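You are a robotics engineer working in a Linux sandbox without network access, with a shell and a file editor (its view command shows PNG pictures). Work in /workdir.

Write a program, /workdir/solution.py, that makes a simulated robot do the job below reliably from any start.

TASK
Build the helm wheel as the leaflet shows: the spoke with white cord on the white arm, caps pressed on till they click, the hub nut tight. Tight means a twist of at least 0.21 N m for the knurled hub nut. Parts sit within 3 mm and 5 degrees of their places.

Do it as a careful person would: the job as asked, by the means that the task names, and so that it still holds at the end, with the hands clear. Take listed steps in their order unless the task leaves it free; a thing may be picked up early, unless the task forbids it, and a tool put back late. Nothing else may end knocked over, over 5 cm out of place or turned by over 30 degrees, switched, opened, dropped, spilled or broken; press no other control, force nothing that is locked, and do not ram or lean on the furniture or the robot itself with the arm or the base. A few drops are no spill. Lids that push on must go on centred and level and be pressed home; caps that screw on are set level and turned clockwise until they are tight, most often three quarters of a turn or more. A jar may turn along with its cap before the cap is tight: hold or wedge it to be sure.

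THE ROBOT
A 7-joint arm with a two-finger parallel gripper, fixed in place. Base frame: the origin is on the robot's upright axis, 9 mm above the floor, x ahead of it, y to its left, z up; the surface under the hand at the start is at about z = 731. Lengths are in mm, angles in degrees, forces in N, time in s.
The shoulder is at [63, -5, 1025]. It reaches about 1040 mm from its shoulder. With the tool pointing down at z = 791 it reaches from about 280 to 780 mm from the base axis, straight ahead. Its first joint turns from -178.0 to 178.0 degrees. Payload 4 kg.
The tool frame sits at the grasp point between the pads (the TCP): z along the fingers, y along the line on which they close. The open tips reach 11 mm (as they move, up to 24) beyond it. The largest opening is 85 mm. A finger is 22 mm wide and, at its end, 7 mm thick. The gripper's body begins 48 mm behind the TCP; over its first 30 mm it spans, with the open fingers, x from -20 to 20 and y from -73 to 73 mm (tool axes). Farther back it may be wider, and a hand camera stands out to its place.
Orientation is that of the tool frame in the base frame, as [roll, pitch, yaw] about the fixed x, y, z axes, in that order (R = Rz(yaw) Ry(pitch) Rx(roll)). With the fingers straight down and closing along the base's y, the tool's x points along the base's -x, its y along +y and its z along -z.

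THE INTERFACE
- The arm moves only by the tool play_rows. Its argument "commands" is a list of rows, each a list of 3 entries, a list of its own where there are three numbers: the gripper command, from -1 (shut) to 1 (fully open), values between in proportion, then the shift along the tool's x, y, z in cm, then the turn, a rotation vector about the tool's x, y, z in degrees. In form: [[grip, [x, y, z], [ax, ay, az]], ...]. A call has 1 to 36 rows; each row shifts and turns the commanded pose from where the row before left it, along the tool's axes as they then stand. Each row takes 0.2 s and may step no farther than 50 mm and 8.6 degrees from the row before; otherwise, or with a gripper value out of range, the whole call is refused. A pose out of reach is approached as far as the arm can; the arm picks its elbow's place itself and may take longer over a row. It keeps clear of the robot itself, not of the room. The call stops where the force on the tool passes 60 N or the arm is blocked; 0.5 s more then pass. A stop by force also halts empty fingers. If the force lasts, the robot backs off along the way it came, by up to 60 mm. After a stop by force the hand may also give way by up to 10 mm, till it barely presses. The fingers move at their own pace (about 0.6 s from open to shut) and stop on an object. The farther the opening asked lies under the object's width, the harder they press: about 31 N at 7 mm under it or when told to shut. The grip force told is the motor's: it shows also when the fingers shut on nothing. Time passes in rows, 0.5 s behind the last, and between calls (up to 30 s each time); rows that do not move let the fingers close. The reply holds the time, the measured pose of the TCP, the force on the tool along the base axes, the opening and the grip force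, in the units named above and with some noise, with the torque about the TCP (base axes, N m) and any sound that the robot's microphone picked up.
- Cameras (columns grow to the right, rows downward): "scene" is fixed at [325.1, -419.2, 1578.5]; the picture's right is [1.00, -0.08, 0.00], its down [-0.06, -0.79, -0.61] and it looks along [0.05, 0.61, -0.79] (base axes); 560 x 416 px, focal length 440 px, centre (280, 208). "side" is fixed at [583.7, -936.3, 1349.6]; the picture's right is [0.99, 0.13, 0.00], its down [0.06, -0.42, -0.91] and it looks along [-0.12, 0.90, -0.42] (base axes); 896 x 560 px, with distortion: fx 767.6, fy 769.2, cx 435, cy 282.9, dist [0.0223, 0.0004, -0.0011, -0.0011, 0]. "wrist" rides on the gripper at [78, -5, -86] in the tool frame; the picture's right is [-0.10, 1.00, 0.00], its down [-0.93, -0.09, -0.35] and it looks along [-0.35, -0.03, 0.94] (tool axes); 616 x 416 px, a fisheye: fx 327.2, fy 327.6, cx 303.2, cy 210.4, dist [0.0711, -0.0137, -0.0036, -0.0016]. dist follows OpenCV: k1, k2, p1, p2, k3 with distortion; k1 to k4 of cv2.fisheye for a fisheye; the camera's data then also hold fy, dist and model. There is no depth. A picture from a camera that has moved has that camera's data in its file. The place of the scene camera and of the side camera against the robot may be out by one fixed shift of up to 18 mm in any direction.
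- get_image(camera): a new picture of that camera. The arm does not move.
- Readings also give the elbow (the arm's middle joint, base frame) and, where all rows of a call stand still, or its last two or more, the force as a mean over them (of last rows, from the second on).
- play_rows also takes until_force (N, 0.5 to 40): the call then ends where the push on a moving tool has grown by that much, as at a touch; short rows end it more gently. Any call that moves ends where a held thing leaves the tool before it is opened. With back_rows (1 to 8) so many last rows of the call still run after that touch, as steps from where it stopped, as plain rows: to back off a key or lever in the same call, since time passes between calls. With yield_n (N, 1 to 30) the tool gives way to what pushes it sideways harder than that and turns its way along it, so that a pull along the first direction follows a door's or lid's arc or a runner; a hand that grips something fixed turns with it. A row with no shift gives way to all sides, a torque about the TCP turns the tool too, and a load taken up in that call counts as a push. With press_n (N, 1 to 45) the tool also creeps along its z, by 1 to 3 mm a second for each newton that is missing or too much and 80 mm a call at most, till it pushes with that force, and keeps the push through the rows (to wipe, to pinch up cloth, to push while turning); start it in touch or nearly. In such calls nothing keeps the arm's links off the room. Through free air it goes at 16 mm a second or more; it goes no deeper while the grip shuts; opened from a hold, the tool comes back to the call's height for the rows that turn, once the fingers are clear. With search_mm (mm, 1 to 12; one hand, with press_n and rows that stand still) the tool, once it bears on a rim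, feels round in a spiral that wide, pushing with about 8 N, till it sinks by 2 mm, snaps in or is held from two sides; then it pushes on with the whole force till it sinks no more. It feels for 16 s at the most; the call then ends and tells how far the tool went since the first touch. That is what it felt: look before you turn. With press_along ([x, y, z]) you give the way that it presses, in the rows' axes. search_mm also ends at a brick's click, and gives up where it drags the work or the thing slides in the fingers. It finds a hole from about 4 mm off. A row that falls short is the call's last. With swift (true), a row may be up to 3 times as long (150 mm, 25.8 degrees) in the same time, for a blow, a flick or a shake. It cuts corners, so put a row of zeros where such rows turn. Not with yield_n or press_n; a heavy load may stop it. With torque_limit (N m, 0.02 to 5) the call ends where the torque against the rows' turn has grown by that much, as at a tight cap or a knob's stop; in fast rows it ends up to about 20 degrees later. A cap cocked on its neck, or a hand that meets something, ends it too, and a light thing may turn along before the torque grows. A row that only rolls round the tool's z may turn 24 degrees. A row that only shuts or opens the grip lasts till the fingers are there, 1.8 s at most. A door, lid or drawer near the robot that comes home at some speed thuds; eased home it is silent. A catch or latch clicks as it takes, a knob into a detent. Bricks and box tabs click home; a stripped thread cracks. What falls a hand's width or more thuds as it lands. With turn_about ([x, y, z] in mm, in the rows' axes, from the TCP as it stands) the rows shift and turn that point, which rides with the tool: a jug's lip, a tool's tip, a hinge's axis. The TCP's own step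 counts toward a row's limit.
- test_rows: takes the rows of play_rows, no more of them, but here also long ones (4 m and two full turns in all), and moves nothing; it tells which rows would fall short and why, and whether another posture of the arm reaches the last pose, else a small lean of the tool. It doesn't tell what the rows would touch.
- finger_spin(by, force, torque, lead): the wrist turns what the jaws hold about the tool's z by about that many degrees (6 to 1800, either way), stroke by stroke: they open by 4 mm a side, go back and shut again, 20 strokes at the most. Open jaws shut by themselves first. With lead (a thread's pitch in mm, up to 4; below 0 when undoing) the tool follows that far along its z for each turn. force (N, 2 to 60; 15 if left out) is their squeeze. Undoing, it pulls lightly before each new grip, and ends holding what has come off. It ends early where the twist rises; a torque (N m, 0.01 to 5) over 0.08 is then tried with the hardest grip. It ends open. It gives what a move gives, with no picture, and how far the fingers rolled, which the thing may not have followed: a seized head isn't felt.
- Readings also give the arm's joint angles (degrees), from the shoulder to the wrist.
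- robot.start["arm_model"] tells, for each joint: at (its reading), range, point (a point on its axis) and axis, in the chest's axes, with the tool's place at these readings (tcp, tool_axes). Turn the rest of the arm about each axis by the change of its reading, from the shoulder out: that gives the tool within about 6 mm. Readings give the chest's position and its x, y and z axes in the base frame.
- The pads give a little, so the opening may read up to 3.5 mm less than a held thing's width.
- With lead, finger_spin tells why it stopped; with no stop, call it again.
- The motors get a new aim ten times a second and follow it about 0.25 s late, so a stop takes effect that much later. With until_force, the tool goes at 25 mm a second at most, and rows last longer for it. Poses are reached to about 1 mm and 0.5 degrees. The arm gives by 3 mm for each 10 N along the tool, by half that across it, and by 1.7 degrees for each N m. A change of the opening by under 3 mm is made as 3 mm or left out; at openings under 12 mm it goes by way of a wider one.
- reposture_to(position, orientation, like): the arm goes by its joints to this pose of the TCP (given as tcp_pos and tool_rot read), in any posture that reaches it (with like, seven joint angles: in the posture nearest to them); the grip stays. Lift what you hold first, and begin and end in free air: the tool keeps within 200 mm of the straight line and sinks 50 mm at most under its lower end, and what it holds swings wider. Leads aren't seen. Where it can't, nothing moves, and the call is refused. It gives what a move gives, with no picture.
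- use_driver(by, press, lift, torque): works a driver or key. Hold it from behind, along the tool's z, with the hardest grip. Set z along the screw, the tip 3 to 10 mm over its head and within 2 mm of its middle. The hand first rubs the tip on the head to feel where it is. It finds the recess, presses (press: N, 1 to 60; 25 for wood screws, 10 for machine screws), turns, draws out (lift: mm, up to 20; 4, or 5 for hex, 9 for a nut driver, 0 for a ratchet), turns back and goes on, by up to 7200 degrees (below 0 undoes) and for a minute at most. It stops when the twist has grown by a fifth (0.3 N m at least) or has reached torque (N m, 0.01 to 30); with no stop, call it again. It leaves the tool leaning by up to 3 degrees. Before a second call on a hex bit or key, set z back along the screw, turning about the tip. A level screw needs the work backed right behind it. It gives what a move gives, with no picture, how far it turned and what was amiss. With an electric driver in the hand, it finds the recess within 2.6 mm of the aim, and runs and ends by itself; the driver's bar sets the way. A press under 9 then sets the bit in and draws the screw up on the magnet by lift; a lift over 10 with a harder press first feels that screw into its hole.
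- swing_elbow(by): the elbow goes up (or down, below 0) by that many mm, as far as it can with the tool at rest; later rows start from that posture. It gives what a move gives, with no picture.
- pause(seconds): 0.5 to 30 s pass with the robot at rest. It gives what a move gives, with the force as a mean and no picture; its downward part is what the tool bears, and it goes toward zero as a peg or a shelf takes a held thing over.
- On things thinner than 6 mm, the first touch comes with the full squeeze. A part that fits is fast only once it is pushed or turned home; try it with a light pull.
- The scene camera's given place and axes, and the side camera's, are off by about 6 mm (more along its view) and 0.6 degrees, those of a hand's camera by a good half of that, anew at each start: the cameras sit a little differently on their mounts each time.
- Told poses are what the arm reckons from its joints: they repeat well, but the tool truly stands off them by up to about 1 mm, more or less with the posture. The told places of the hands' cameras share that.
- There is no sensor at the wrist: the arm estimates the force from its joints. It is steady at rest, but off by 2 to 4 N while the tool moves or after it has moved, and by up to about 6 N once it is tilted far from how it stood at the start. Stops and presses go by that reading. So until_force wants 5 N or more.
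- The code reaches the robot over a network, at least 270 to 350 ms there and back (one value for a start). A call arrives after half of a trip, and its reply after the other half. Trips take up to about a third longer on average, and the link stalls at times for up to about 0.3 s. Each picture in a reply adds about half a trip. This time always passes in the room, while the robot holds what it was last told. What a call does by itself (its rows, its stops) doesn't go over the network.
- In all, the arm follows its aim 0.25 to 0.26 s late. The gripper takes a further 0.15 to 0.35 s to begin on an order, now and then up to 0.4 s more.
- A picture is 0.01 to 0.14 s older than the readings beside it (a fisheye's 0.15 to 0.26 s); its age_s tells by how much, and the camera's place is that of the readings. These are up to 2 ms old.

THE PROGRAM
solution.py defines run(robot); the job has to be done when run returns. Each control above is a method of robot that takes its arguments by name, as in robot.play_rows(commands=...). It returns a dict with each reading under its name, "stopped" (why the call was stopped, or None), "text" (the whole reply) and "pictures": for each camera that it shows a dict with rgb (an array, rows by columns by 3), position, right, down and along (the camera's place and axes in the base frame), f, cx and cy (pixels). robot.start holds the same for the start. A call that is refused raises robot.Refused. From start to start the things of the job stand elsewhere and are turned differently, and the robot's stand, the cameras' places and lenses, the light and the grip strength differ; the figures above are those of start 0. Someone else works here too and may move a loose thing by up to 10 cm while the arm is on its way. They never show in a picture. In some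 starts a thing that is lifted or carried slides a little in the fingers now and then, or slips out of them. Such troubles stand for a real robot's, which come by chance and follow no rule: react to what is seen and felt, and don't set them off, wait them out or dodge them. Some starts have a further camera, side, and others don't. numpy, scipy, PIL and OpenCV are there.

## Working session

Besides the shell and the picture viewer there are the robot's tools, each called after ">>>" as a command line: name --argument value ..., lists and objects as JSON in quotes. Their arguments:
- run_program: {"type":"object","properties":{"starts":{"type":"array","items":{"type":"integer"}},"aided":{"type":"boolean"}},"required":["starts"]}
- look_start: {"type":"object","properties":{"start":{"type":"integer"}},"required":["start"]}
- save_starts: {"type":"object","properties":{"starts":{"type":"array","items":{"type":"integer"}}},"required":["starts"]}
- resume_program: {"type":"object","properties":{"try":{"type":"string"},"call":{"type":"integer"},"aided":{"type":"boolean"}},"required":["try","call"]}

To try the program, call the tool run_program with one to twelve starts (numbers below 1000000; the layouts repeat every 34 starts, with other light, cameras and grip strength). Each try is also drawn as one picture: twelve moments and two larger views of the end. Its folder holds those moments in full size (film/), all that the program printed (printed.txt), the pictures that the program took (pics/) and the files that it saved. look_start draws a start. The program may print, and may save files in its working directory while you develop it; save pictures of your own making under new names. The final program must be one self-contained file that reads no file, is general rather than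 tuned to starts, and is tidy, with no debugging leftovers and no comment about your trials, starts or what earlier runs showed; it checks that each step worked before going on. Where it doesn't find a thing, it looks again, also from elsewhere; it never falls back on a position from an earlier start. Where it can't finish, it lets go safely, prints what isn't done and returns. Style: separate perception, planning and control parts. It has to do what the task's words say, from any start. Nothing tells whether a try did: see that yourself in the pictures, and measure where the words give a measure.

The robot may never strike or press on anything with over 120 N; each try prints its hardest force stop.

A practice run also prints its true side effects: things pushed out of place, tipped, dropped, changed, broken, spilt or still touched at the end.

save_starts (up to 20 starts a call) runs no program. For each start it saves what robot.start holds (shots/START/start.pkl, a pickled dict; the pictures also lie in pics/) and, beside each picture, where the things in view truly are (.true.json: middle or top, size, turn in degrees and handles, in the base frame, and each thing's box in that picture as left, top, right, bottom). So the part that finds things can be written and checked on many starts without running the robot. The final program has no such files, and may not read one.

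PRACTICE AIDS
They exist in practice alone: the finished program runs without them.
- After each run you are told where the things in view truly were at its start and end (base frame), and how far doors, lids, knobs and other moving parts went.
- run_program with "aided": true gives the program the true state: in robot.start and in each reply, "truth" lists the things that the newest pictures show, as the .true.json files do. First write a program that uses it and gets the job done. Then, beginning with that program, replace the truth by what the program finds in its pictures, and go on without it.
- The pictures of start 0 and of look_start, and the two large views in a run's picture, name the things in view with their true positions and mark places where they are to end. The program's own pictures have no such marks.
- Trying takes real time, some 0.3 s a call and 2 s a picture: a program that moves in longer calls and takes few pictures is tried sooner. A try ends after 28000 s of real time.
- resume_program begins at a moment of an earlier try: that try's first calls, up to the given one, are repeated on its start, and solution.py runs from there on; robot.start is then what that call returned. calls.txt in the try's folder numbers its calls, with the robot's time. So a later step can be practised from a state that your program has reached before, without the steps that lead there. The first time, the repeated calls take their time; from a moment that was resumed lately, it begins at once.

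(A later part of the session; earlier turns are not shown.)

View /workdir/tmp/a.png

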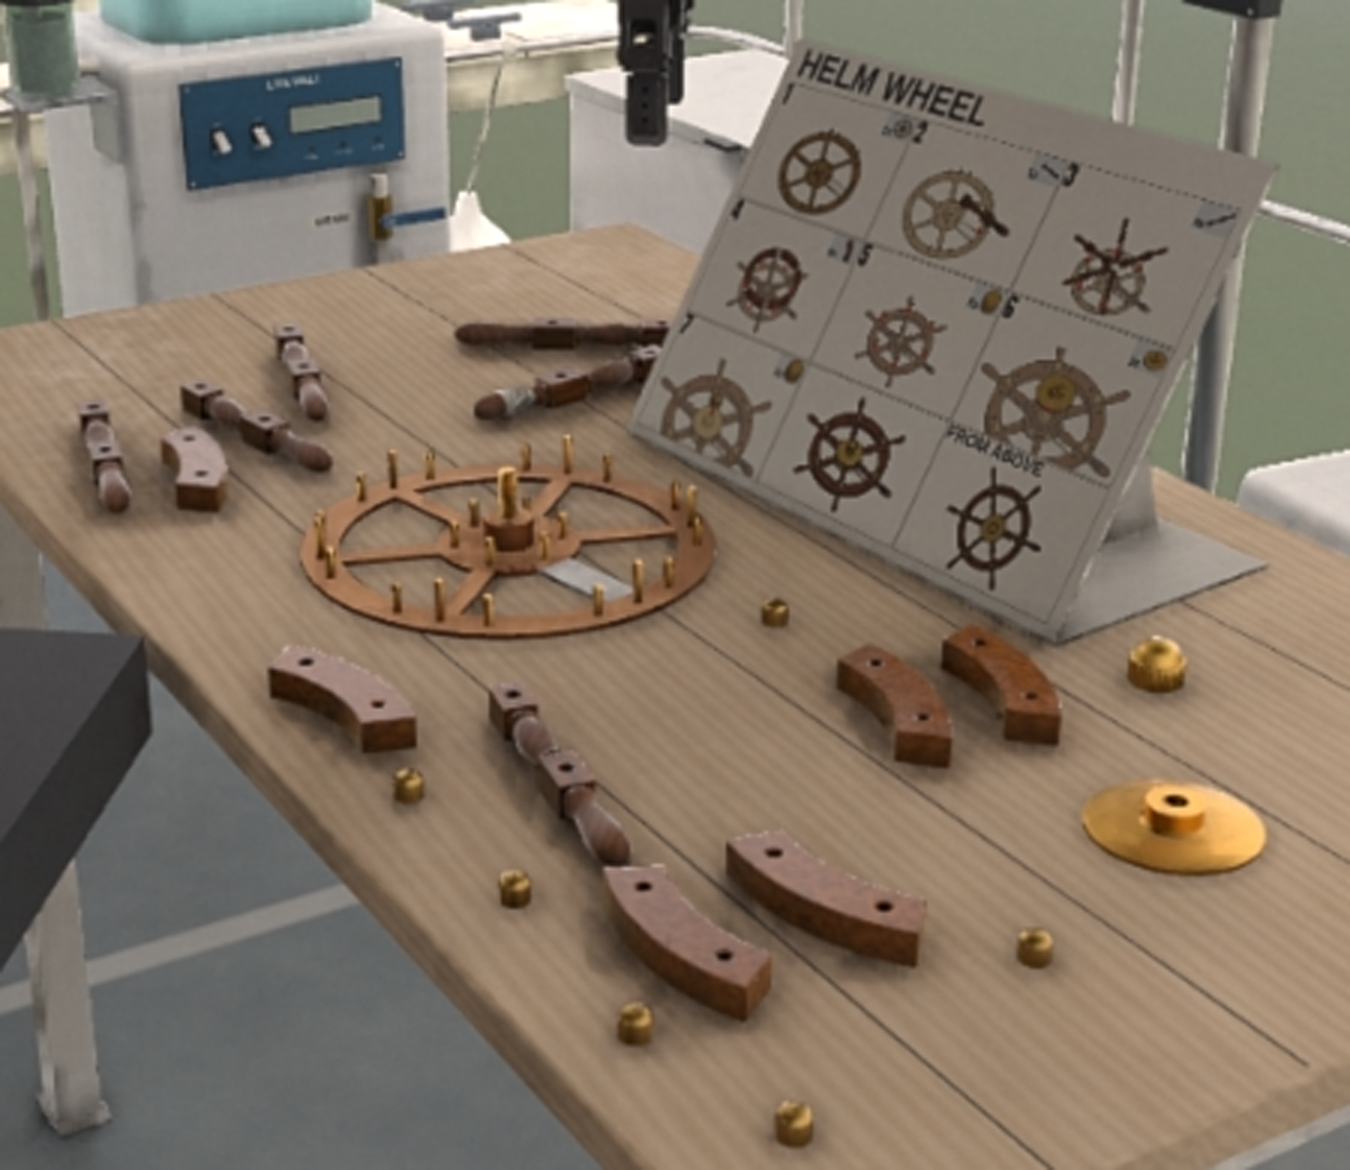

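View /workdir/tmp/scene0.png

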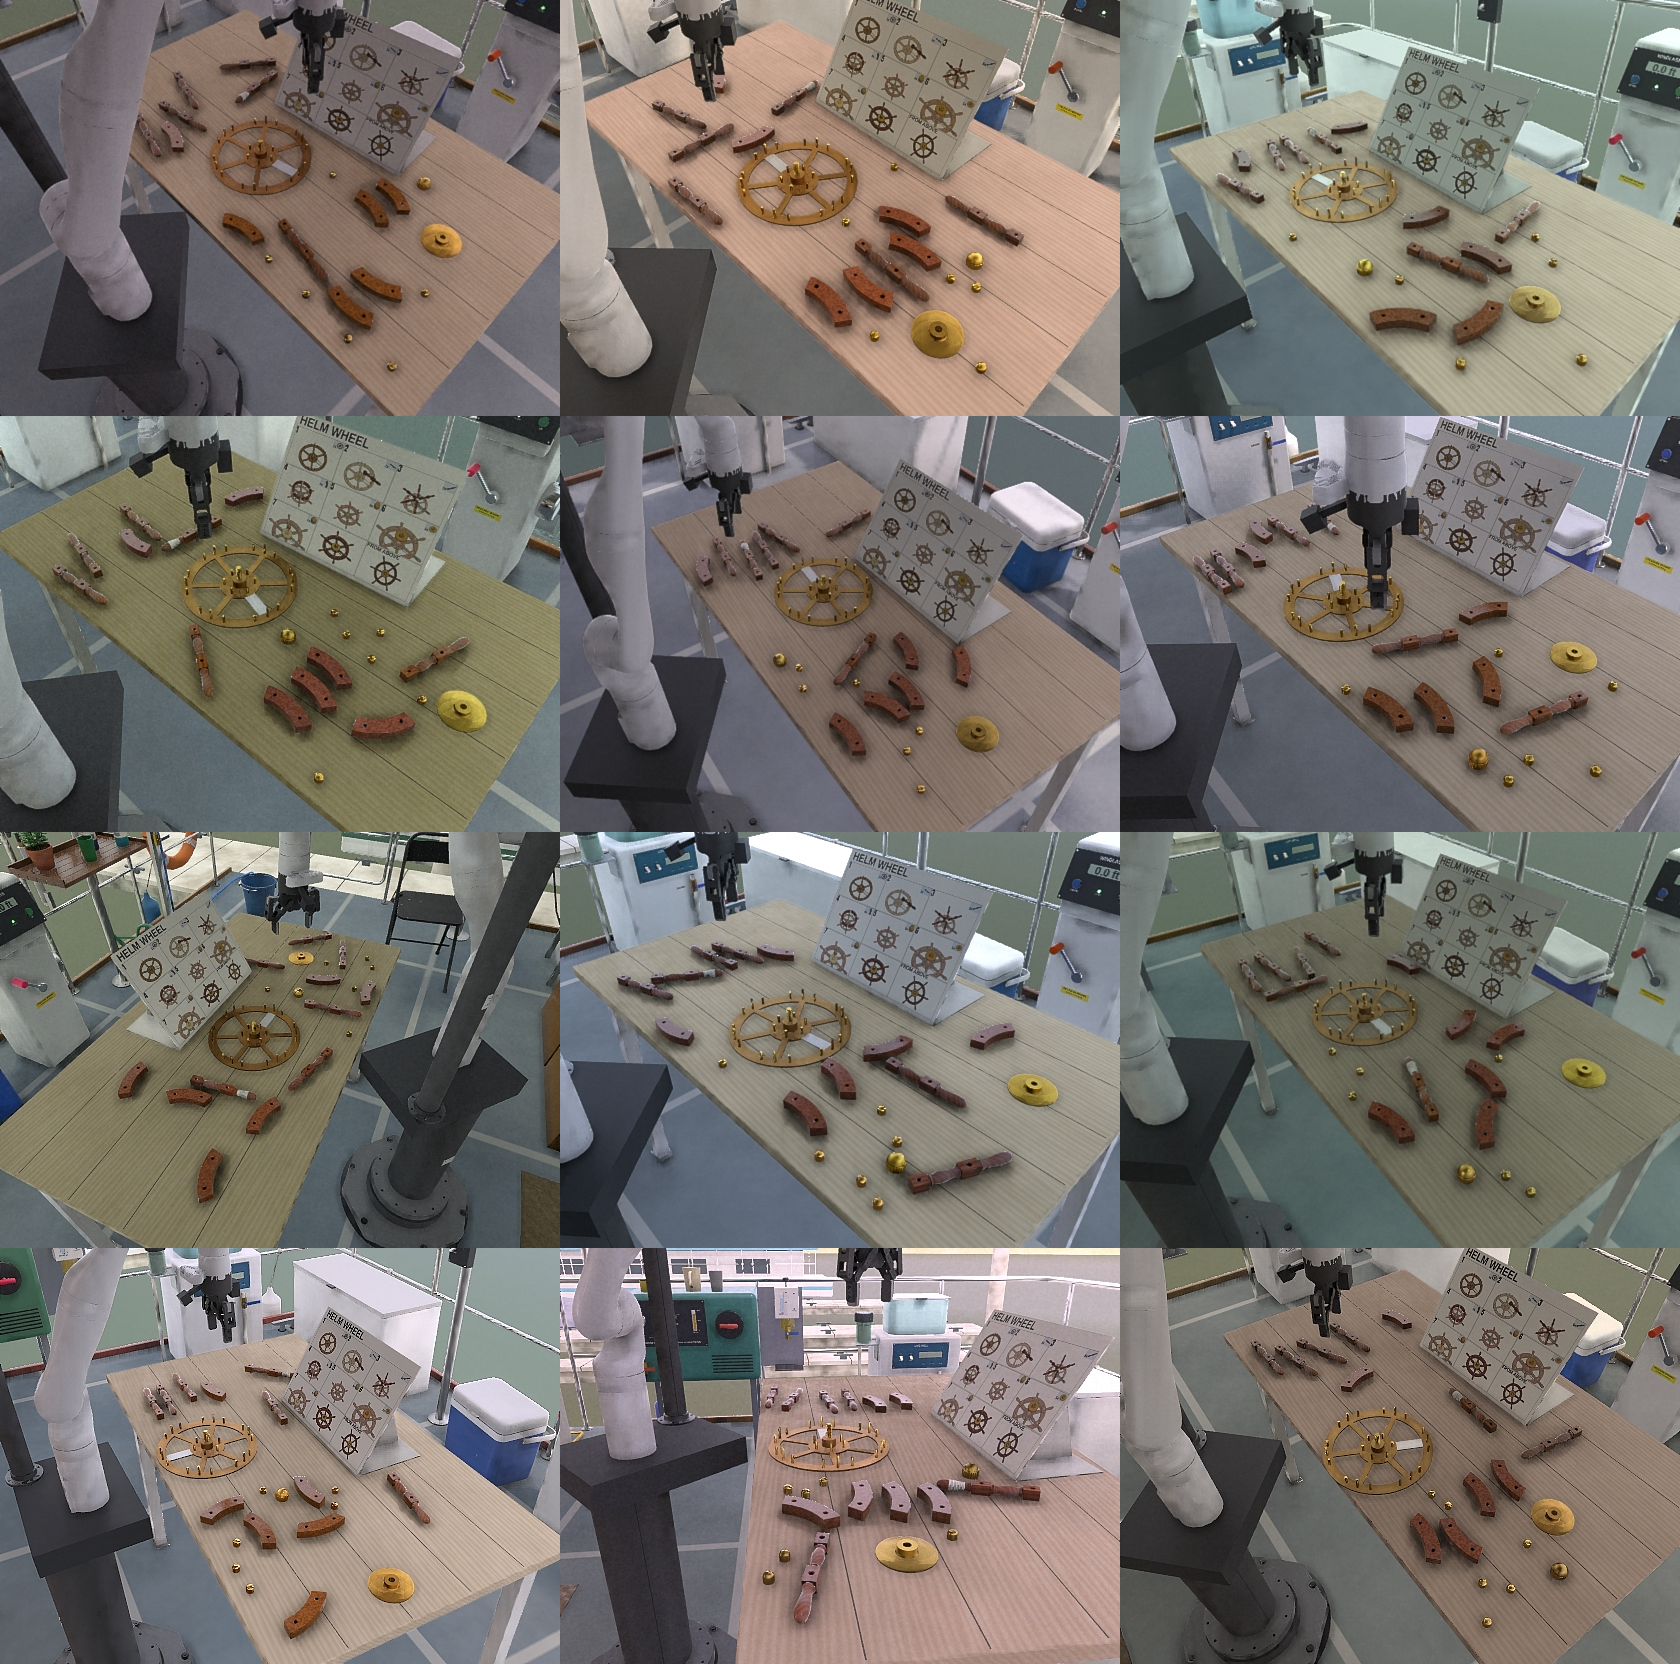

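View /workdir/tmp/scene1.png

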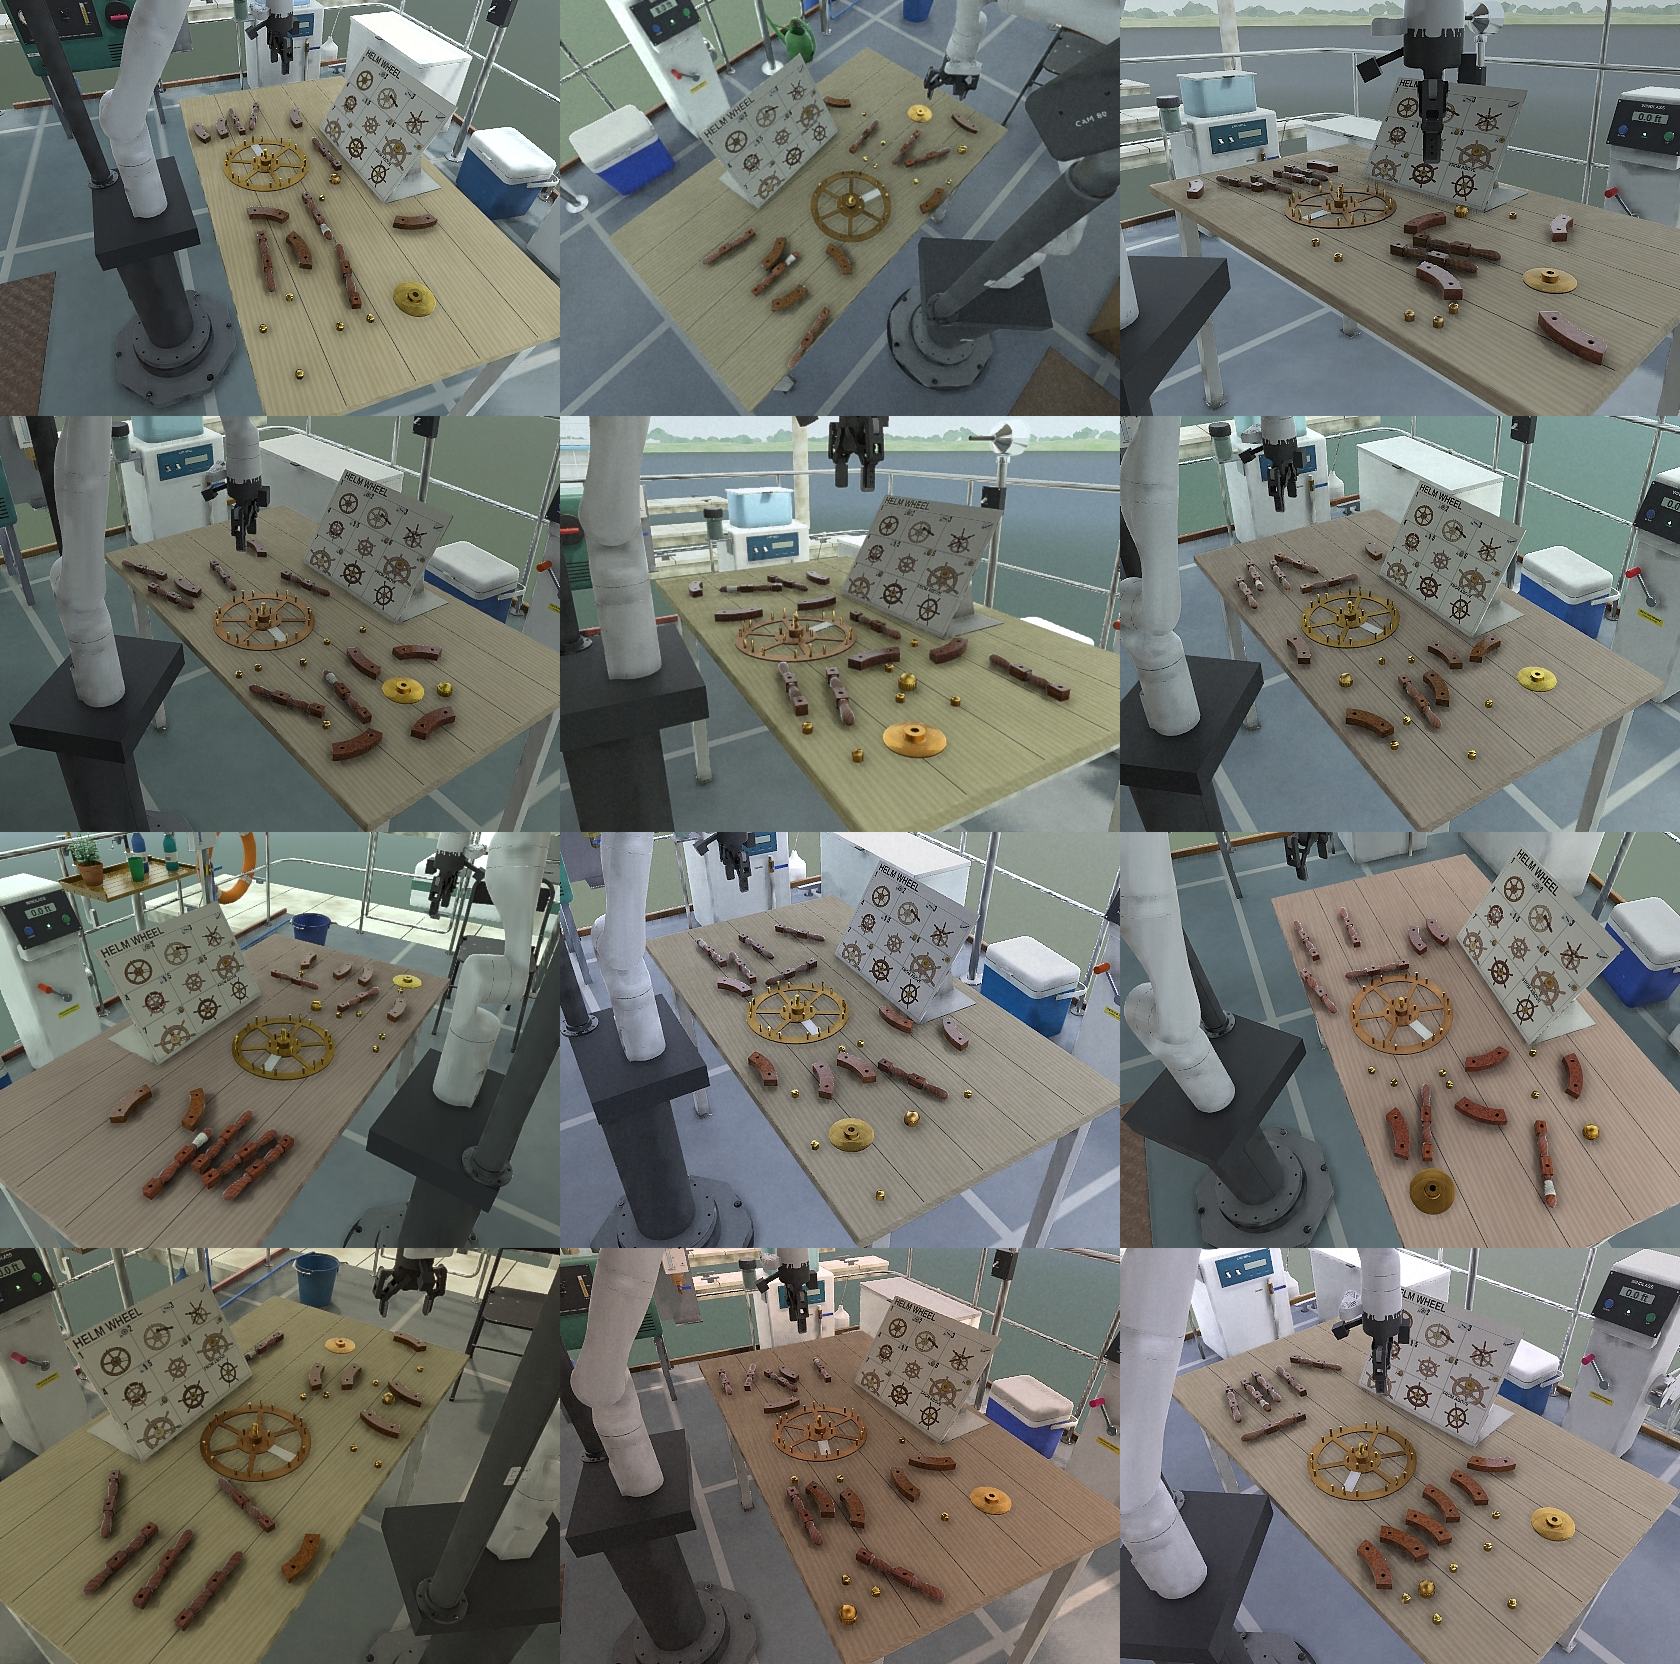

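View /workdir/tmp/scene2.png

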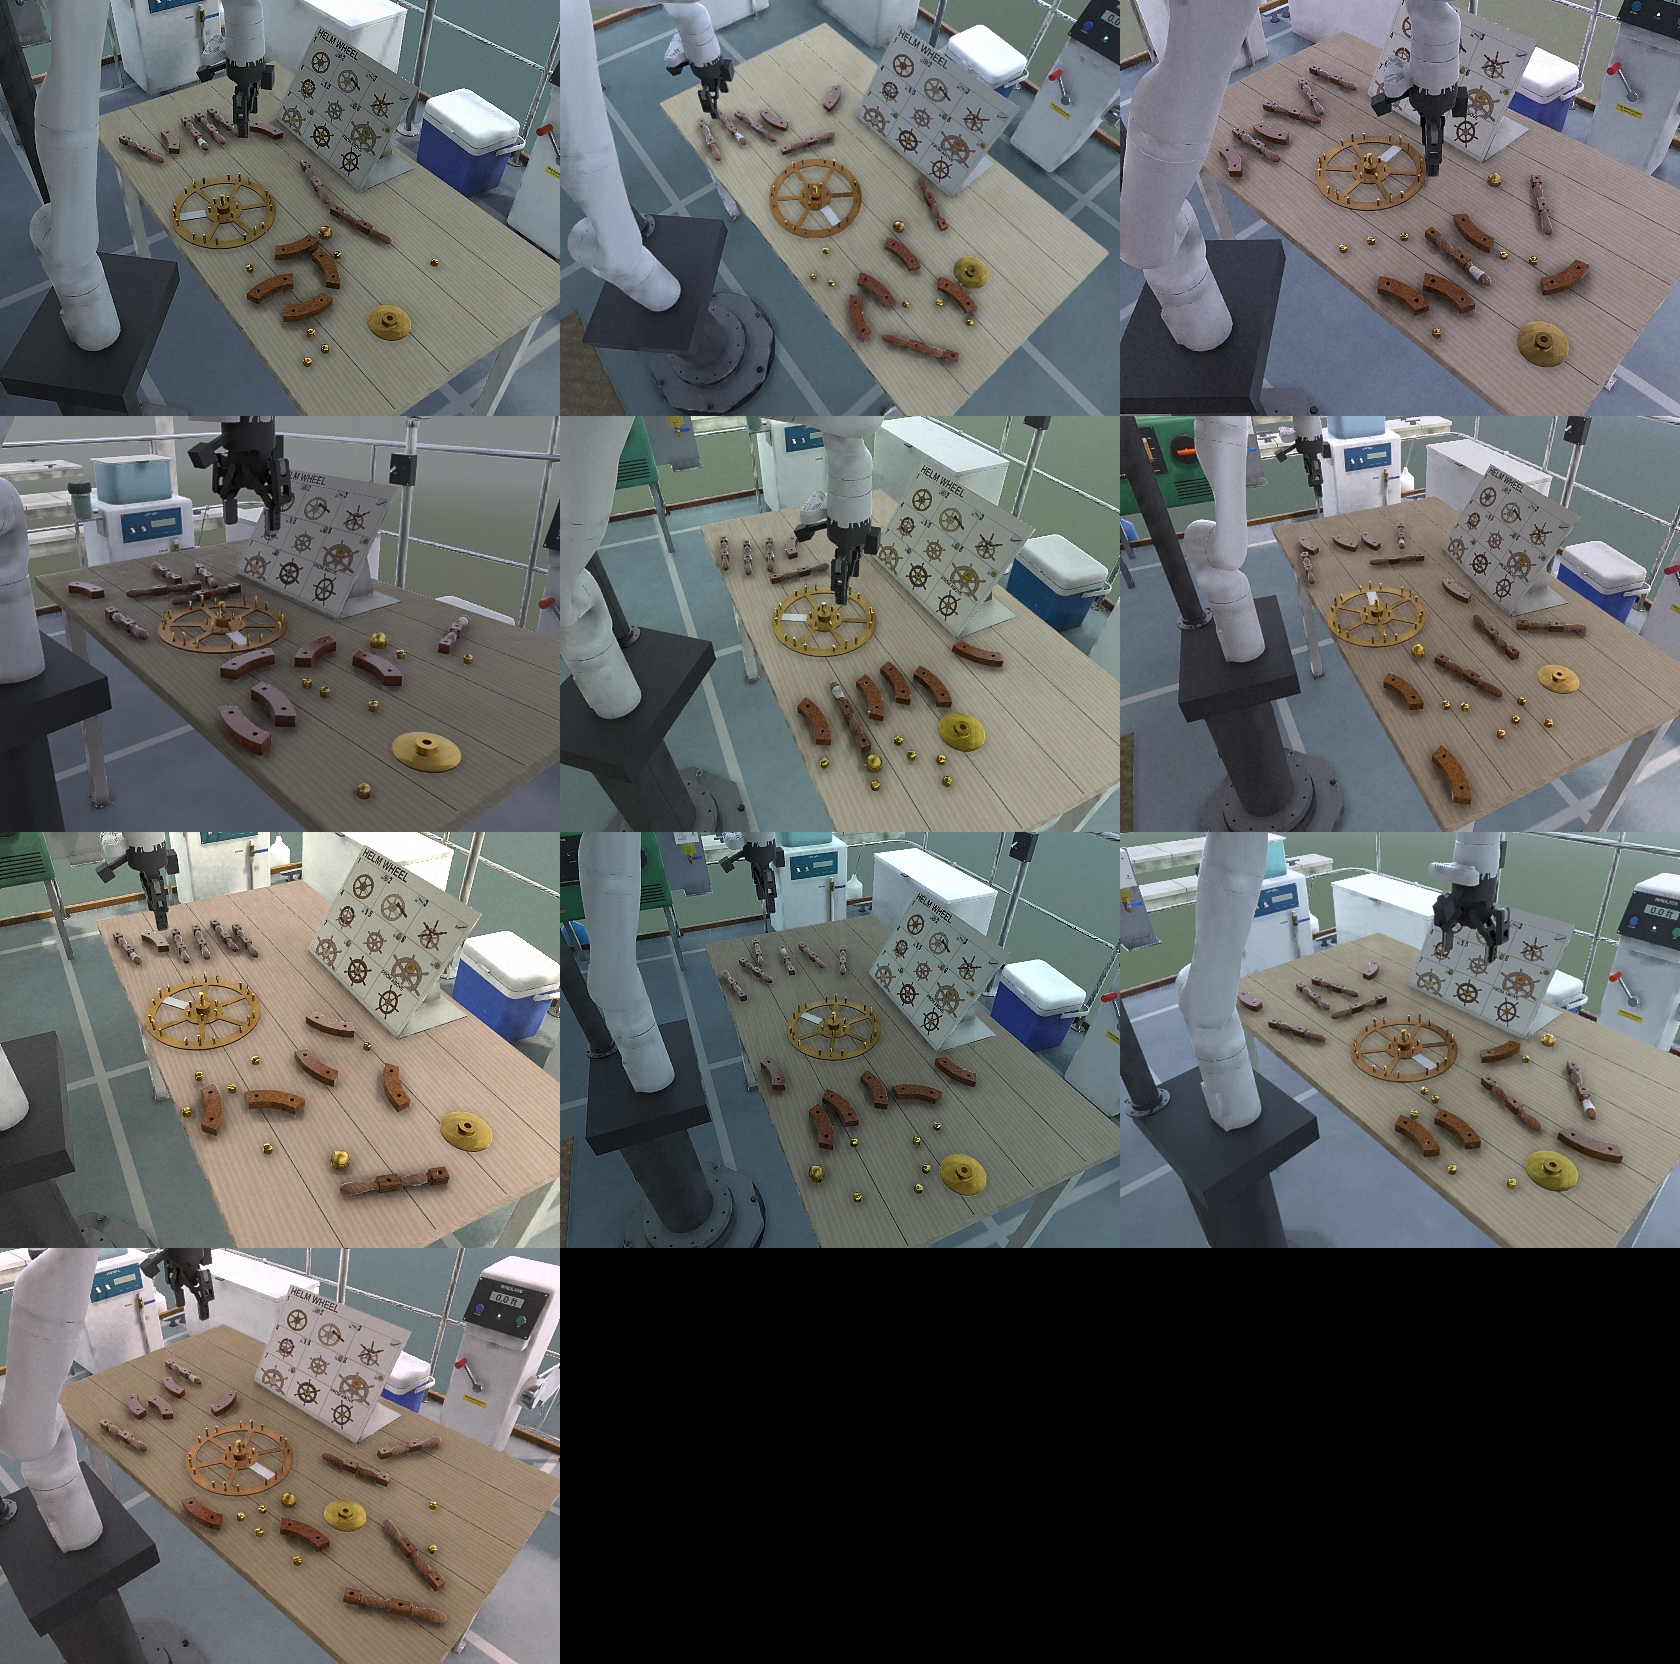

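```bash
cd /workdir; pip list 2>/dev/null | head -40; which gcc g++ cc clang; free -g; mkdir -p dev; cat > dev/base.py <<'E'
import numpy as np, cv2, pickle, json, time
from scipy.spatial.transform import Rotation as Rot
def rpy(a): return Rot.from_euler('xyz',a,degrees=True).as_matrix()
def down(yaw): return rpy([180,0,yaw])
class Cam:
    def __init__(s,p):
        s.C=np.array(p['position'],float); R=np.array([p['right'],p['down'],p['along']],float)
        u,_,vt=np.linalg.svd(R); s.R=u@vt
        s.K=np.array([[p['f'],0,p['cx']],[0,p.get('fy',p['f']),p['cy']],[0,0,1.]]); s.model=p.get('model'); s.d=np.array(p.get('dist',[0,0,0,0,0]),float)
    def proj(s,P):
        P=np.asarray(P,float); q=(P-s.C)@s.R.T
        if s.model=='fisheye':
            r=np.hypot(q[...,0],q[...,1]); t=np.arctan2(r,q[...,2]); t2=t*t
            td=t*(1+t2*(s.d[0]+t2*(s.d[1]+t2*(s.d[2]+t2*s.d[3])))); k=td/np.maximum(r,1e-9)
            x,y=q[...,0]*k,q[...,1]*k
        else:
            x,y=q[...,0]/q[...,2],q[...,1]/q[...,2]; r2=x*x+y*y; k1,k2,p1,p2,k3=s.d
            g=1+r2*(k1+r2*(k2+r2*k3)); x,y=x*g+2*p1*x*y+p2*(r2+2*x*x),y*g+p1*(r2+2*y*y)+2*p2*x*y
        return np.stack([x*s.K[0,0]+s.K[0,2],y*s.K[1,1]+s.K[1,2]],-1)
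    def ray(s,uv):
        uv=np.asarray(uv,float).reshape(-1,1,2)
        n=(cv2.fisheye.undistortPoints(uv,s.K,s.d) if s.model=='fisheye' else cv2.undistortPoints(uv,s.K,s.d)).reshape(-1,2)
        d=np.c_[n,np.ones(len(n))]@s.R
        return d/np.linalg.norm(d,axis=1,keepdims=True)
    def onz(s,uv,z):
        d=s.ray(uv); return s.C+d*((z-s.C[2])/d[:,2])[:,None]
def tri(obs):
    A=np.zeros((3,3));b=np.zeros(3)
    for c,uv in obs:
        d=c.ray(uv)[0];M=np.eye(3)-np.outer(d,d);A+=M;b+=M@c.C
    return np.linalg.solve(A,b)
E
python3 - <<'E'
import sys; sys.path.insert(0,'/workdir/dev')
from base import *
s=pickle.load(open('/workdir/shots/0/start.pkl','rb'))
sc=Cam(s['pictures']['scene']); sd=Cam(s['pictures']['side'])
f=lambda x,y:(240+(x+.5)/3-.5,90+(y+.5)/3-.5)
print(sd.onz([f(632,432),f(1056,638),f(1267,567)],731))
print(tri([(sd,f(1276,168)),(sc,(446,61))]))
print(sd.onz([(503,538),(874,365),(201,207),(450,165)],731))
E
```

```text
               total        used        free      shared  buff/cache   available
Mem:               3           0           3           0           0           3
Swap:              0           0           0
[[413.03876181 628.62433411 731.        ]
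 [703.03866418 326.87730792 731.        ]
 [842.02966892 447.06969595 731.        ]]
[802.71386054 456.99389177 974.75680411]
[[ 573.99088697 -278.86217381  731.        ]
 [1121.0673066   164.26410477  731.        ]
 [-198.06508425  722.53286877  731.        ]
 [ 353.32815166 1151.52934791  731.        ]]which: no gcc in (/usr/local/sbin:/usr/local/bin:/usr/sbin:/usr/bin:/sbin:/bin)
which: no g++ in (/usr/local/sbin:/usr/local/bin:/usr/sbin:/usr/bin:/sbin:/bin)
which: no cc in (/usr/local/sbin:/usr/local/bin:/usr/sbin:/usr/bin:/sbin:/bin)
which: no clang in (/usr/local/sbin:/usr/local/bin:/usr/sbin:/usr/bin:/sbin:/bin)
```

```bash
cd /workdir; cat > dev/xarm.py <<'E'
class X:
    def __init__(s,robot):
        s.r=robot; s.last=robot.start; s.g=1.0; s.log=[]; s.sync()
    def sync(s):
        s.p=np.array(s.last['tcp_pos'],float); s.R=rpy(s.last['tool_rot'])
    def call(s,name,**k):
        t=time.time(); r=getattr(s.r,name)(**k)
        if 'tcp_pos' in r: s.last=r
        print(name,'%.1fs'%(time.time()-t),list(r.get('pictures',{})),'|',' ; '.join(l for l in r['text'].split('\n') if not l.startswith(('chest','elbow'))))
        return r
    def rows(s,p,R,step=45,astep=8):
        p=np.array(p,float); rv=Rot.from_matrix(s.R.T@R).as_rotvec(degrees=True)
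        n=max(1,int(np.ceil(max(np.linalg.norm(p-s.p)/step,np.linalg.norm(rv)/astep))))
        d=(p-s.p)/n; out=[]
        for i in range(n):
            out.append([s.g,(s.R.T@d/10).tolist(),(rv/n).tolist()]); s.R=s.R@Rot.from_rotvec(rv/n,degrees=True).as_matrix()
        s.p=p; return out
    def go(s,p,R=None,step=45,sync=True,**k):
        if sync: s.sync()
        R=s.R if R is None else R
        print('GO',np.round(p,2),np.round(Rot.from_matrix(R).as_euler('xyz',degrees=True),2))
        rows=s.rows(p,R,step)
        for i in range(0,len(rows),36): r=s.call('play_rows',commands=rows[i:i+36],**k)
        return r
    def grip(s,mm):
        s.g=float(np.clip(mm/42.5-1,-1,1)); return s.call('play_rows',commands=[[s.g,[0,0,0],[0,0,0]]])
    def pic(s,tag,cam='wrist'):
        r=s.call('get_image',camera=cam); s.log.append(dict(tag=tag,pic=r['pictures'][cam],pos=s.last['tcp_pos'],rot=s.last['tool_rot'],q=s.last['joint angles'],truth=r.get('truth'))); return r
    def save(s): pickle.dump(s.log,open('log.pkl','wb'))
E
cat > dev/e1.py <<'E'
def run(robot):
    x=X(robot)
    print([ (t['name'],t['centre']) for t in robot.start.get('truth',[])])
    r=x.pic('start'); print(r.keys())
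    b=np.array([.72,.69,0]); l=np.array([-.69,.72,0])
    R=Rot.from_rotvec(-l*30,degrees=True).as_matrix()@down(205)
    n=np.array([-.605,-.58,.54]); up=np.array([.39,.37,.84])
    for a,u,d in [(0,20,240),(110,50,185),(-110,50,185),(-110,-20,185),(110,-20,185)]:
        c=np.array([615,533,856])+l*a+up*u+n*d
        x.go(c-R@np.array([78,-5,-86]),R); x.pic('leaf')
    x.go([349,392,900],down(180)); x.pic('frame')
    for yaw in (180,120,60,0,-60):
        for z in (880,820):
            x.go([349,392,z],down(yaw)); x.pic('frame')
    x.go([349,392,880],down(0))
    for tag,c,yaw in [('rim',(295,157),-40),('spoke',(427,89),-62),('cap',(490,-115),-20),('plate',(740,94),0),('nut',(755,255),-60),('rim',(569,-8),-37)]:
        x.go([*c,880],down(yaw)); x.pic(tag)
        x.go([*c,790],down(yaw)); x.pic(tag)
        if tag!='nut': x.go([*c,790],down(yaw+90)); x.pic(tag)
        x.go([*c,880])
    x.pic('scene','scene')
    print(x.call('test_rows',commands=[[1,[0,0,0],[0,0,350]]]))
    x.save()
E
cat dev/base.py dev/xarm.py dev/e1.py > solution.py
```

```text
(no output)
```

>>> run_program --starts '[0]' --aided true

```text
start 0: the program ran to its end; ended at 112 s after 76 calls; force stops 0; side effects: none; picture: runs/004_start0/film.png
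truly, at the start (base frame, mm): wheel frame middle [349.0, 392.0, 758.0], turned -40.0 degrees; king spoke middle [351.0, 667.0, 741.0], turned -134.0 degrees; spoke middle [51.0, 482.0, 741.0], turned -66.0 degrees; spoke middle [427.0, 89.0, 741.0], turned -62.0 degrees; spoke middle [141.0, 550.0, 741.0], turned -42.0 degrees; spoke middle [145.0, 665.0, 741.0], turned -68.0 degrees; spoke middle [330.0, 782.0, 741.0], turned -174.0 degrees; rim piece middle [295.0, 157.0, 741.0], turned -40.0 degrees; rim piece middle [119.0, 470.0, 741.0], turned -66.0 degrees; rim piece middle [569.0, -8.0, 741.0], turned 143.0 degrees; rim piece middle [504.0, -52.0, 741.0], turned 130.0 degrees; rim piece middle [600.0, 190.0, 741.0], turned -67.0 degrees; rim piece middle [658.0, 223.0, 741.0], turned -67.0 degrees; hub plate middle [740.0, 94.0, 739.0], turned 52.0 degrees; pin cap middle [490.0, -115.0, 738.0], turned -130.0 degrees; pin cap middle [562.0, -174.0, 738.0], turned 177.0 degrees
truly, at the end (base frame, mm): wheel frame middle [349.0, 392.0, 758.0], turned -40.0 degrees; king spoke middle [351.0, 667.0, 741.0], turned -134.0 degrees; spoke middle [51.0, 482.0, 741.0], turned -66.0 degrees; spoke middle [427.0, 89.0, 741.0], turned -62.0 degrees; spoke middle [141.0, 550.0, 741.0], turned -42.0 degrees; spoke middle [145.0, 665.0, 741.0], turned -68.0 degrees; spoke middle [330.0, 782.0, 741.0], turned -174.0 degrees; rim piece middle [295.0, 157.0, 741.0], turned -40.0 degrees; rim piece middle [119.0, 470.0, 741.0], turned -66.0 degrees; rim piece middle [569.0, -8.0, 741.0], turned 143.0 degrees; rim piece middle [504.0, -52.0, 741.0], turned 130.0 degrees; rim piece middle [600.0, 190.0, 741.0], turned -67.0 degrees; rim piece middle [658.0, 223.0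, 741.0], turned -67.0 degrees; hub plate middle [740.0, 94.0, 739.0], turned 52.0 degrees; pin cap middle [490.0, -115.0, 738.0], turned -130.0 degrees; pin cap middle [562.0, -174.0, 738.0], turned 177.0 degrees
der); short by 0.0 mm and 65.0 degrees; another posture of the arm reaches the last pose)', 'would fall short': 'row 1 (row 1: joint 7 at its end (1 is at the shoulder); short by 0.0 mm and 65.0 degrees; another posture of the arm reaches the last pose)', 'truth': [{'name': 'wheel frame', 'centre': [349.0, 392.0, 758.0], 'size': [267.0, 263.0, 54.0], 'yaw': -40.0, 'tilt': 0, 'foot_top_z': [731.0, 785.0]}, {'name': 'king spoke', 'centre': [351.0, 667.0, 741.0], 'size': [178.0, 20.0, 20.0], 'yaw': -134.0, 'tilt': 0, 'foot_top_z': [731.0, 751.0]}, {'name': 'spoke', 'centre': [51.0, 482.0, 741.0], 'size': [178.0, 20.0, 20.0], 'yaw': -66.0, 'tilt': 0, 'foot_top_z': [731.0, 751.0]}, {'name': 'spoke', 'centre': [427.0, 89.0, 741.0], 'size': [178.0, 20.0, 20.0], 'yaw': -62.0, 'tilt': 0, 'foot_top_z': [731.0, 751.0]}, {'name': 'spoke', 'centre': [141.0, 550.0, 741.0], 'size': [178.0, 20.0, 20.0], 'yaw': -42.0, 'tilt': 0, 'foot_top_z': [731.0, 751.0]}, {'name': 'spoke', 'centre': [145.0, 665.0, 741.0], 'size': [178.0, 20.0, 20.0], 'yaw': -68.0, 'tilt': 0, 'foot_top_z': [731.0, 751.0]}, {'name': 'spoke', 'centre': [330.0, 782.0, 741.0], 'size': [178.0, 20.0, 20.0], 'yaw': -174.0, 'tilt': 0, 'foot_top_z': [731.0, 751.0]}, {'name': 'rim piece', 'centre': [295.0, 157.0, 741.0], 'size': [117.0, 39.0, 20.0], 'yaw': -40.0, 'tilt': 0, 'foot_top_z': [731.0, 751.0]}, {'name': 'rim piece', 'centre': [119.0, 470.0, 741.0], 'size': [117.0, 39.0, 20.0], 'yaw': -66.0, 'tilt': 0, 'foot_top_z': [731.0, 751.0]}, {'name': 'rim piece', 'centre': [569.0, -8.0, 741.0], 'size': [117.0, 39.0, 20.0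], 'yaw': 143.0, 'tilt': 0, 'foot_top_z': [731.0, 751.0]}, {'name': 'rim piece', 'centre': [504.0, -52.0, 741.0], 'size': [117.0, 39.0, 20.0], 'yaw': 130.0, 'tilt': 0, 'foot_top_z': [731.0, 751.0]}, {'name': 'rim piece', 'centre': [600.0, 190.0, 741.0], 'size': [117.0, 39.0, 20.0], 'yaw': -67.0, 'tilt': 0, 'foot_top_z': [731.0, 751.0]}, {'name': 'rim piece', 'centre': [658.0, 223.0, 741.0], 'size': [117.0, 39.0, 20.0], 'yaw': -67.0, 'tilt': 0, 'foot_top_z': [731.0, 751.0]}, {'name': 'hub plate', 'centre': [740.0, 94.0, 739.0], 'size': [90.0, 90.0, 16.0], 'yaw': 52.0, 'tilt': 0, 'foot_top_z': [731.0, 747.0]}, {'name': 'pin cap', 'centre': [490.0, -115.0, 738.0], 'size': [16.0, 16.0, 14.0], 'yaw': -130.0, 'tilt': 0, 'foot_top_z': [731.0, 745.0]}, {'name': 'pin cap', 'centre': [562.0, -174.0, 738.0], 'size': [16.0, 16.0, 14.0], 'yaw': 177.0, 'tilt': 0, 'foot_top_z': [731.0, 745.0]}], 'pictures': {}}
```

```bash
cd /workdir; ls runs/004_start0 runs/004_start0/pics | head -60 | tr '\n' ' '; cut -c1-330 runs/004_start0/printed.txt | sed -n '2,32p'; head -5 runs/004_start0/calls.txt | cut -c1-200
```

```text
runs/004_start0: calls.txt film film.png log.pkl pics printed.txt solution.py  runs/004_start0/pics: 000_scene.json 000_scene.png 000_side.json 000_side.png 000_wrist.json 000_wrist.png 001_wrist.json 001_wrist.png 003_wrist.json 003_wrist.png 006_wrist.json 006_wrist.png 008_wrist.json 008_wrist.png 010_wrist.json 010_wrist.png 013_wrist.json 013_wrist.png 016_wrist.json 016_wrist.png 018_wrist.json 018_wrist.png 020_wrist.json 020_wrist.png 023_wrist.json 023_wrist.png 025_wrist.json 025_wrist.png 028_wrist.json 028_wrist.png 030_wrist.json 030_wrist.png 032_wrist.json 032_wrist.png 035_wrist.json 035_wrist.png 037_wrist.json 037_wrist.png 040_wrist.json 040_wrist.png 044_wrist.json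 044_wrist.png 046_wrist.json 046_wrist.png 049_wrist.json 049_wrist.png 053_wrist.json 053_wrist.png 055_wrist.json 055_wrist.png get_image 1.3s ['wrist'] | taken
dict_keys(['stopped', 'text', 'taken', 'truth', 'pictures'])
GO [569.89 461.42 965.49] [ 169.5    28.18 -157.64]
play_rows 1.5s [] | time_s: 3.0 ; tcp_pos: [570.7, 461.2, 965.9] ; tool_rot: [169.6, 28.1, -157.8] ; ft_force: [0.0, -0.4, 1.4] ; moment: [-0.26, 0.1, 0.03] ; finger_gap: 85.1 ; grasp_force: 0.1 ; joint angles: [33.0, 37.2, -15.1, 77.9, 14.7, 36.5, 152.6] ; joints allow a turn about the tool's z of: [360.0, -50.0]
get_image 1.3s ['wrist'] | taken
GO [538.96 583.62 960.99] [ 169.5    28.18 -157.64]
play_rows 1.2s [] | time_s: 5.7 ; tcp_pos: [537.9, 583.0, 961.7] ; tool_rot: [169.6, 28.2, -157.4] ; ft_force: [1.1, -0.5, 1.4] ; moment: [-0.11, 0.35, 0.11] ; finger_gap: 85.1 ; grasp_force: 0.1 ; joint angles: [47.9, 46.0, -9.6, 61.0, 16.3, 44.6, 143.7] ; joints allow a turn about the tool's z of: [360.0, -50.0]
get_image 1.4s ['wrist'] | taken
GO [690.76 425.22 960.99] [ 169.5    28.18 -157.64]
play_rows 1.1s [] | time_s: 8.0 ; tcp_pos: [690.8, 425.9, 960.0] ; tool_rot: [169.1, 28.2, -157.5] ; ft_force: [0.5, 0.5, 0.7] ; moment: [-0.24, 0.21, 0.26] ; finger_gap: 85.1 ; grasp_force: 0.0 ; joint angles: [23.2, 48.3, -18.6, 58.4, 10.7, 45.3, 167.5] ; joints allow a turn about the tool's z of: [360.0, -20.0]
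get_image 1.3s ['wrist'] | taken
GO [663.46 399.32 902.19] [ 169.5    28.18 -157.64]
play_rows 1.1s [] | time_s: 10.5 ; tcp_pos: [663.4, 399.3, 901.4] ; tool_rot: [169.7, 28.1, -158.0] ; ft_force: [0.6, -0.2, 0.7] ; moment: [-0.27, 0.01, 0.06] ; finger_gap: 85.1 ; grasp_force: 0.1 ; joint angles: [19.0, 47.4, -23.1, 73.3, 19.9, 33.2, 159.9] ; joints allow a turn about the tool's z of: [360.0, -40.0]
get_image 1.3s ['wrist'] | taken
GO [511.66 557.72 902.19] [ 169.5    28.18 -157.64]
play_rows 1.4s [] | time_s: 13.6 ; tcp_pos: [511.8, 556.2, 902.3] ; tool_rot: [169.5, 28.2, -157.2] ; ft_force: [0.8, 0.8, 0.6] ; moment: [-0.18, -0.05, 0.14] ; finger_gap: 85.1 ; grasp_force: 0.0 ; joint angles: [46.9, 44.5, -10.6, 75.9, 22.2, 32.0, 136.8] ; joints allow a turn about the tool's z of: [360.0, -60.0]
get_image 1.3s ['wrist'] | taken
GO [349 392 900] [180.   0. 180.]
play_rows 1.6s [] | time_s: 16.9 ; tcp_pos: [347.5, 394.1, 899.5] ; tool_rot: [-179.8, 0.0, 179.9] ; ft_force: [-0.1, -0.1, -0.4] ; moment: [-0.04, 0.0, -0.08] ; finger_gap: 85.1 ; grasp_force: 0.1 ; joint angles: [45.8, 33.2, -12.6, 90.3, 8.3, 57.6, 118.9] ; joints allow a turn about the tool's z of: [350.0, -100.0]
get_image 1.2s ['wrist'] | taken
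GO [349 392 880] [180.   0. 180.]
play_rows 0.7s [] | time_s: 18.6 ; tcp_pos: [348.1, 391.6, 880.0] ; tool_rot: [179.7, 0.1, 179.9] ; ft_force: [0.1, 0.2, 0.4] ; moment: [-0.03, 0.0, 0.16] ; finger_gap: 85.1 ; grasp_force: 0.1 ; joint angles: [46.2, 34.2, -11.3, 92.6, 7.7, 53.7, 119.8] ; joints allow a turn about the tool's z of: [350.0, -100.0]
get_image 1.1s ['wrist'] | taken
GO [349 392 820] [180.   0. 180.]
play_rows 0.8s [] | time_s: 20.4 ; tcp_pos: [349.9, 391.9, 820.7] ; tool_rot: [-179.8, 0.1, 179.9] ; ft_force: [1.1, 0.6, 0.6] ; moment: [-0.06, 0.18, 0.09] ; finger_gap: 85.1 ; grasp_force: 0.1 ; joint angles: [46.7, 39.8, -10.7, 95.5, 9.8, 45.8, 118.1] ; joints allow a turn about the tool's z of: [350.0, -100.0]
get_image 1.1s ['wrist'] | taken
GO [349 392 880] [-180.    0.  120.]
play_rows 1.4s [] | time_s: 23.4 ; tcp_pos: [348.6, 392.1, 880.2] ; tool_rot: [-180.0, 0.0, 119.9] ; ft_force: [-0.1, 0.5, -0.3] ; moment: [-0.29, 0.13, -0.21] ; finger_gap: 85.1 ; grasp_force: 0.0 ; joint angles: [56.8, 33.5, 5.2, 92.7, -3.6, 53.9, 69.5] ; joints allow a turn about the tool's z of: [290.0, -160.0]
get_image 1.4s ['wrist'] | taken
GO [349 392 820] [-180.    0.  120.]
play_rows 1.1s [] | time_s: 25.9 ; tcp_pos: [349.0, 391.9, 820.3] ; tool_rot: [-180.0, 0.1, 120.1] ; ft_force: [0.4, 0.8, 0.9] ; moment: [-0.28, 0.1, -0.03] ; finger_gap: 85.1 ; grasp_force: 0.1 ; joint angles: [56.8, 38.9, 5.1, 96.1, -4.5, 45.1, 70.5] ; joints allow a turn about the tool's z of: [290.0, -160.0]
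1 0.2 s get_image
2 3.0 s play_rows
3 3.3 s get_image
4 5.7 s play_rows
5 6.0 s get_image
```

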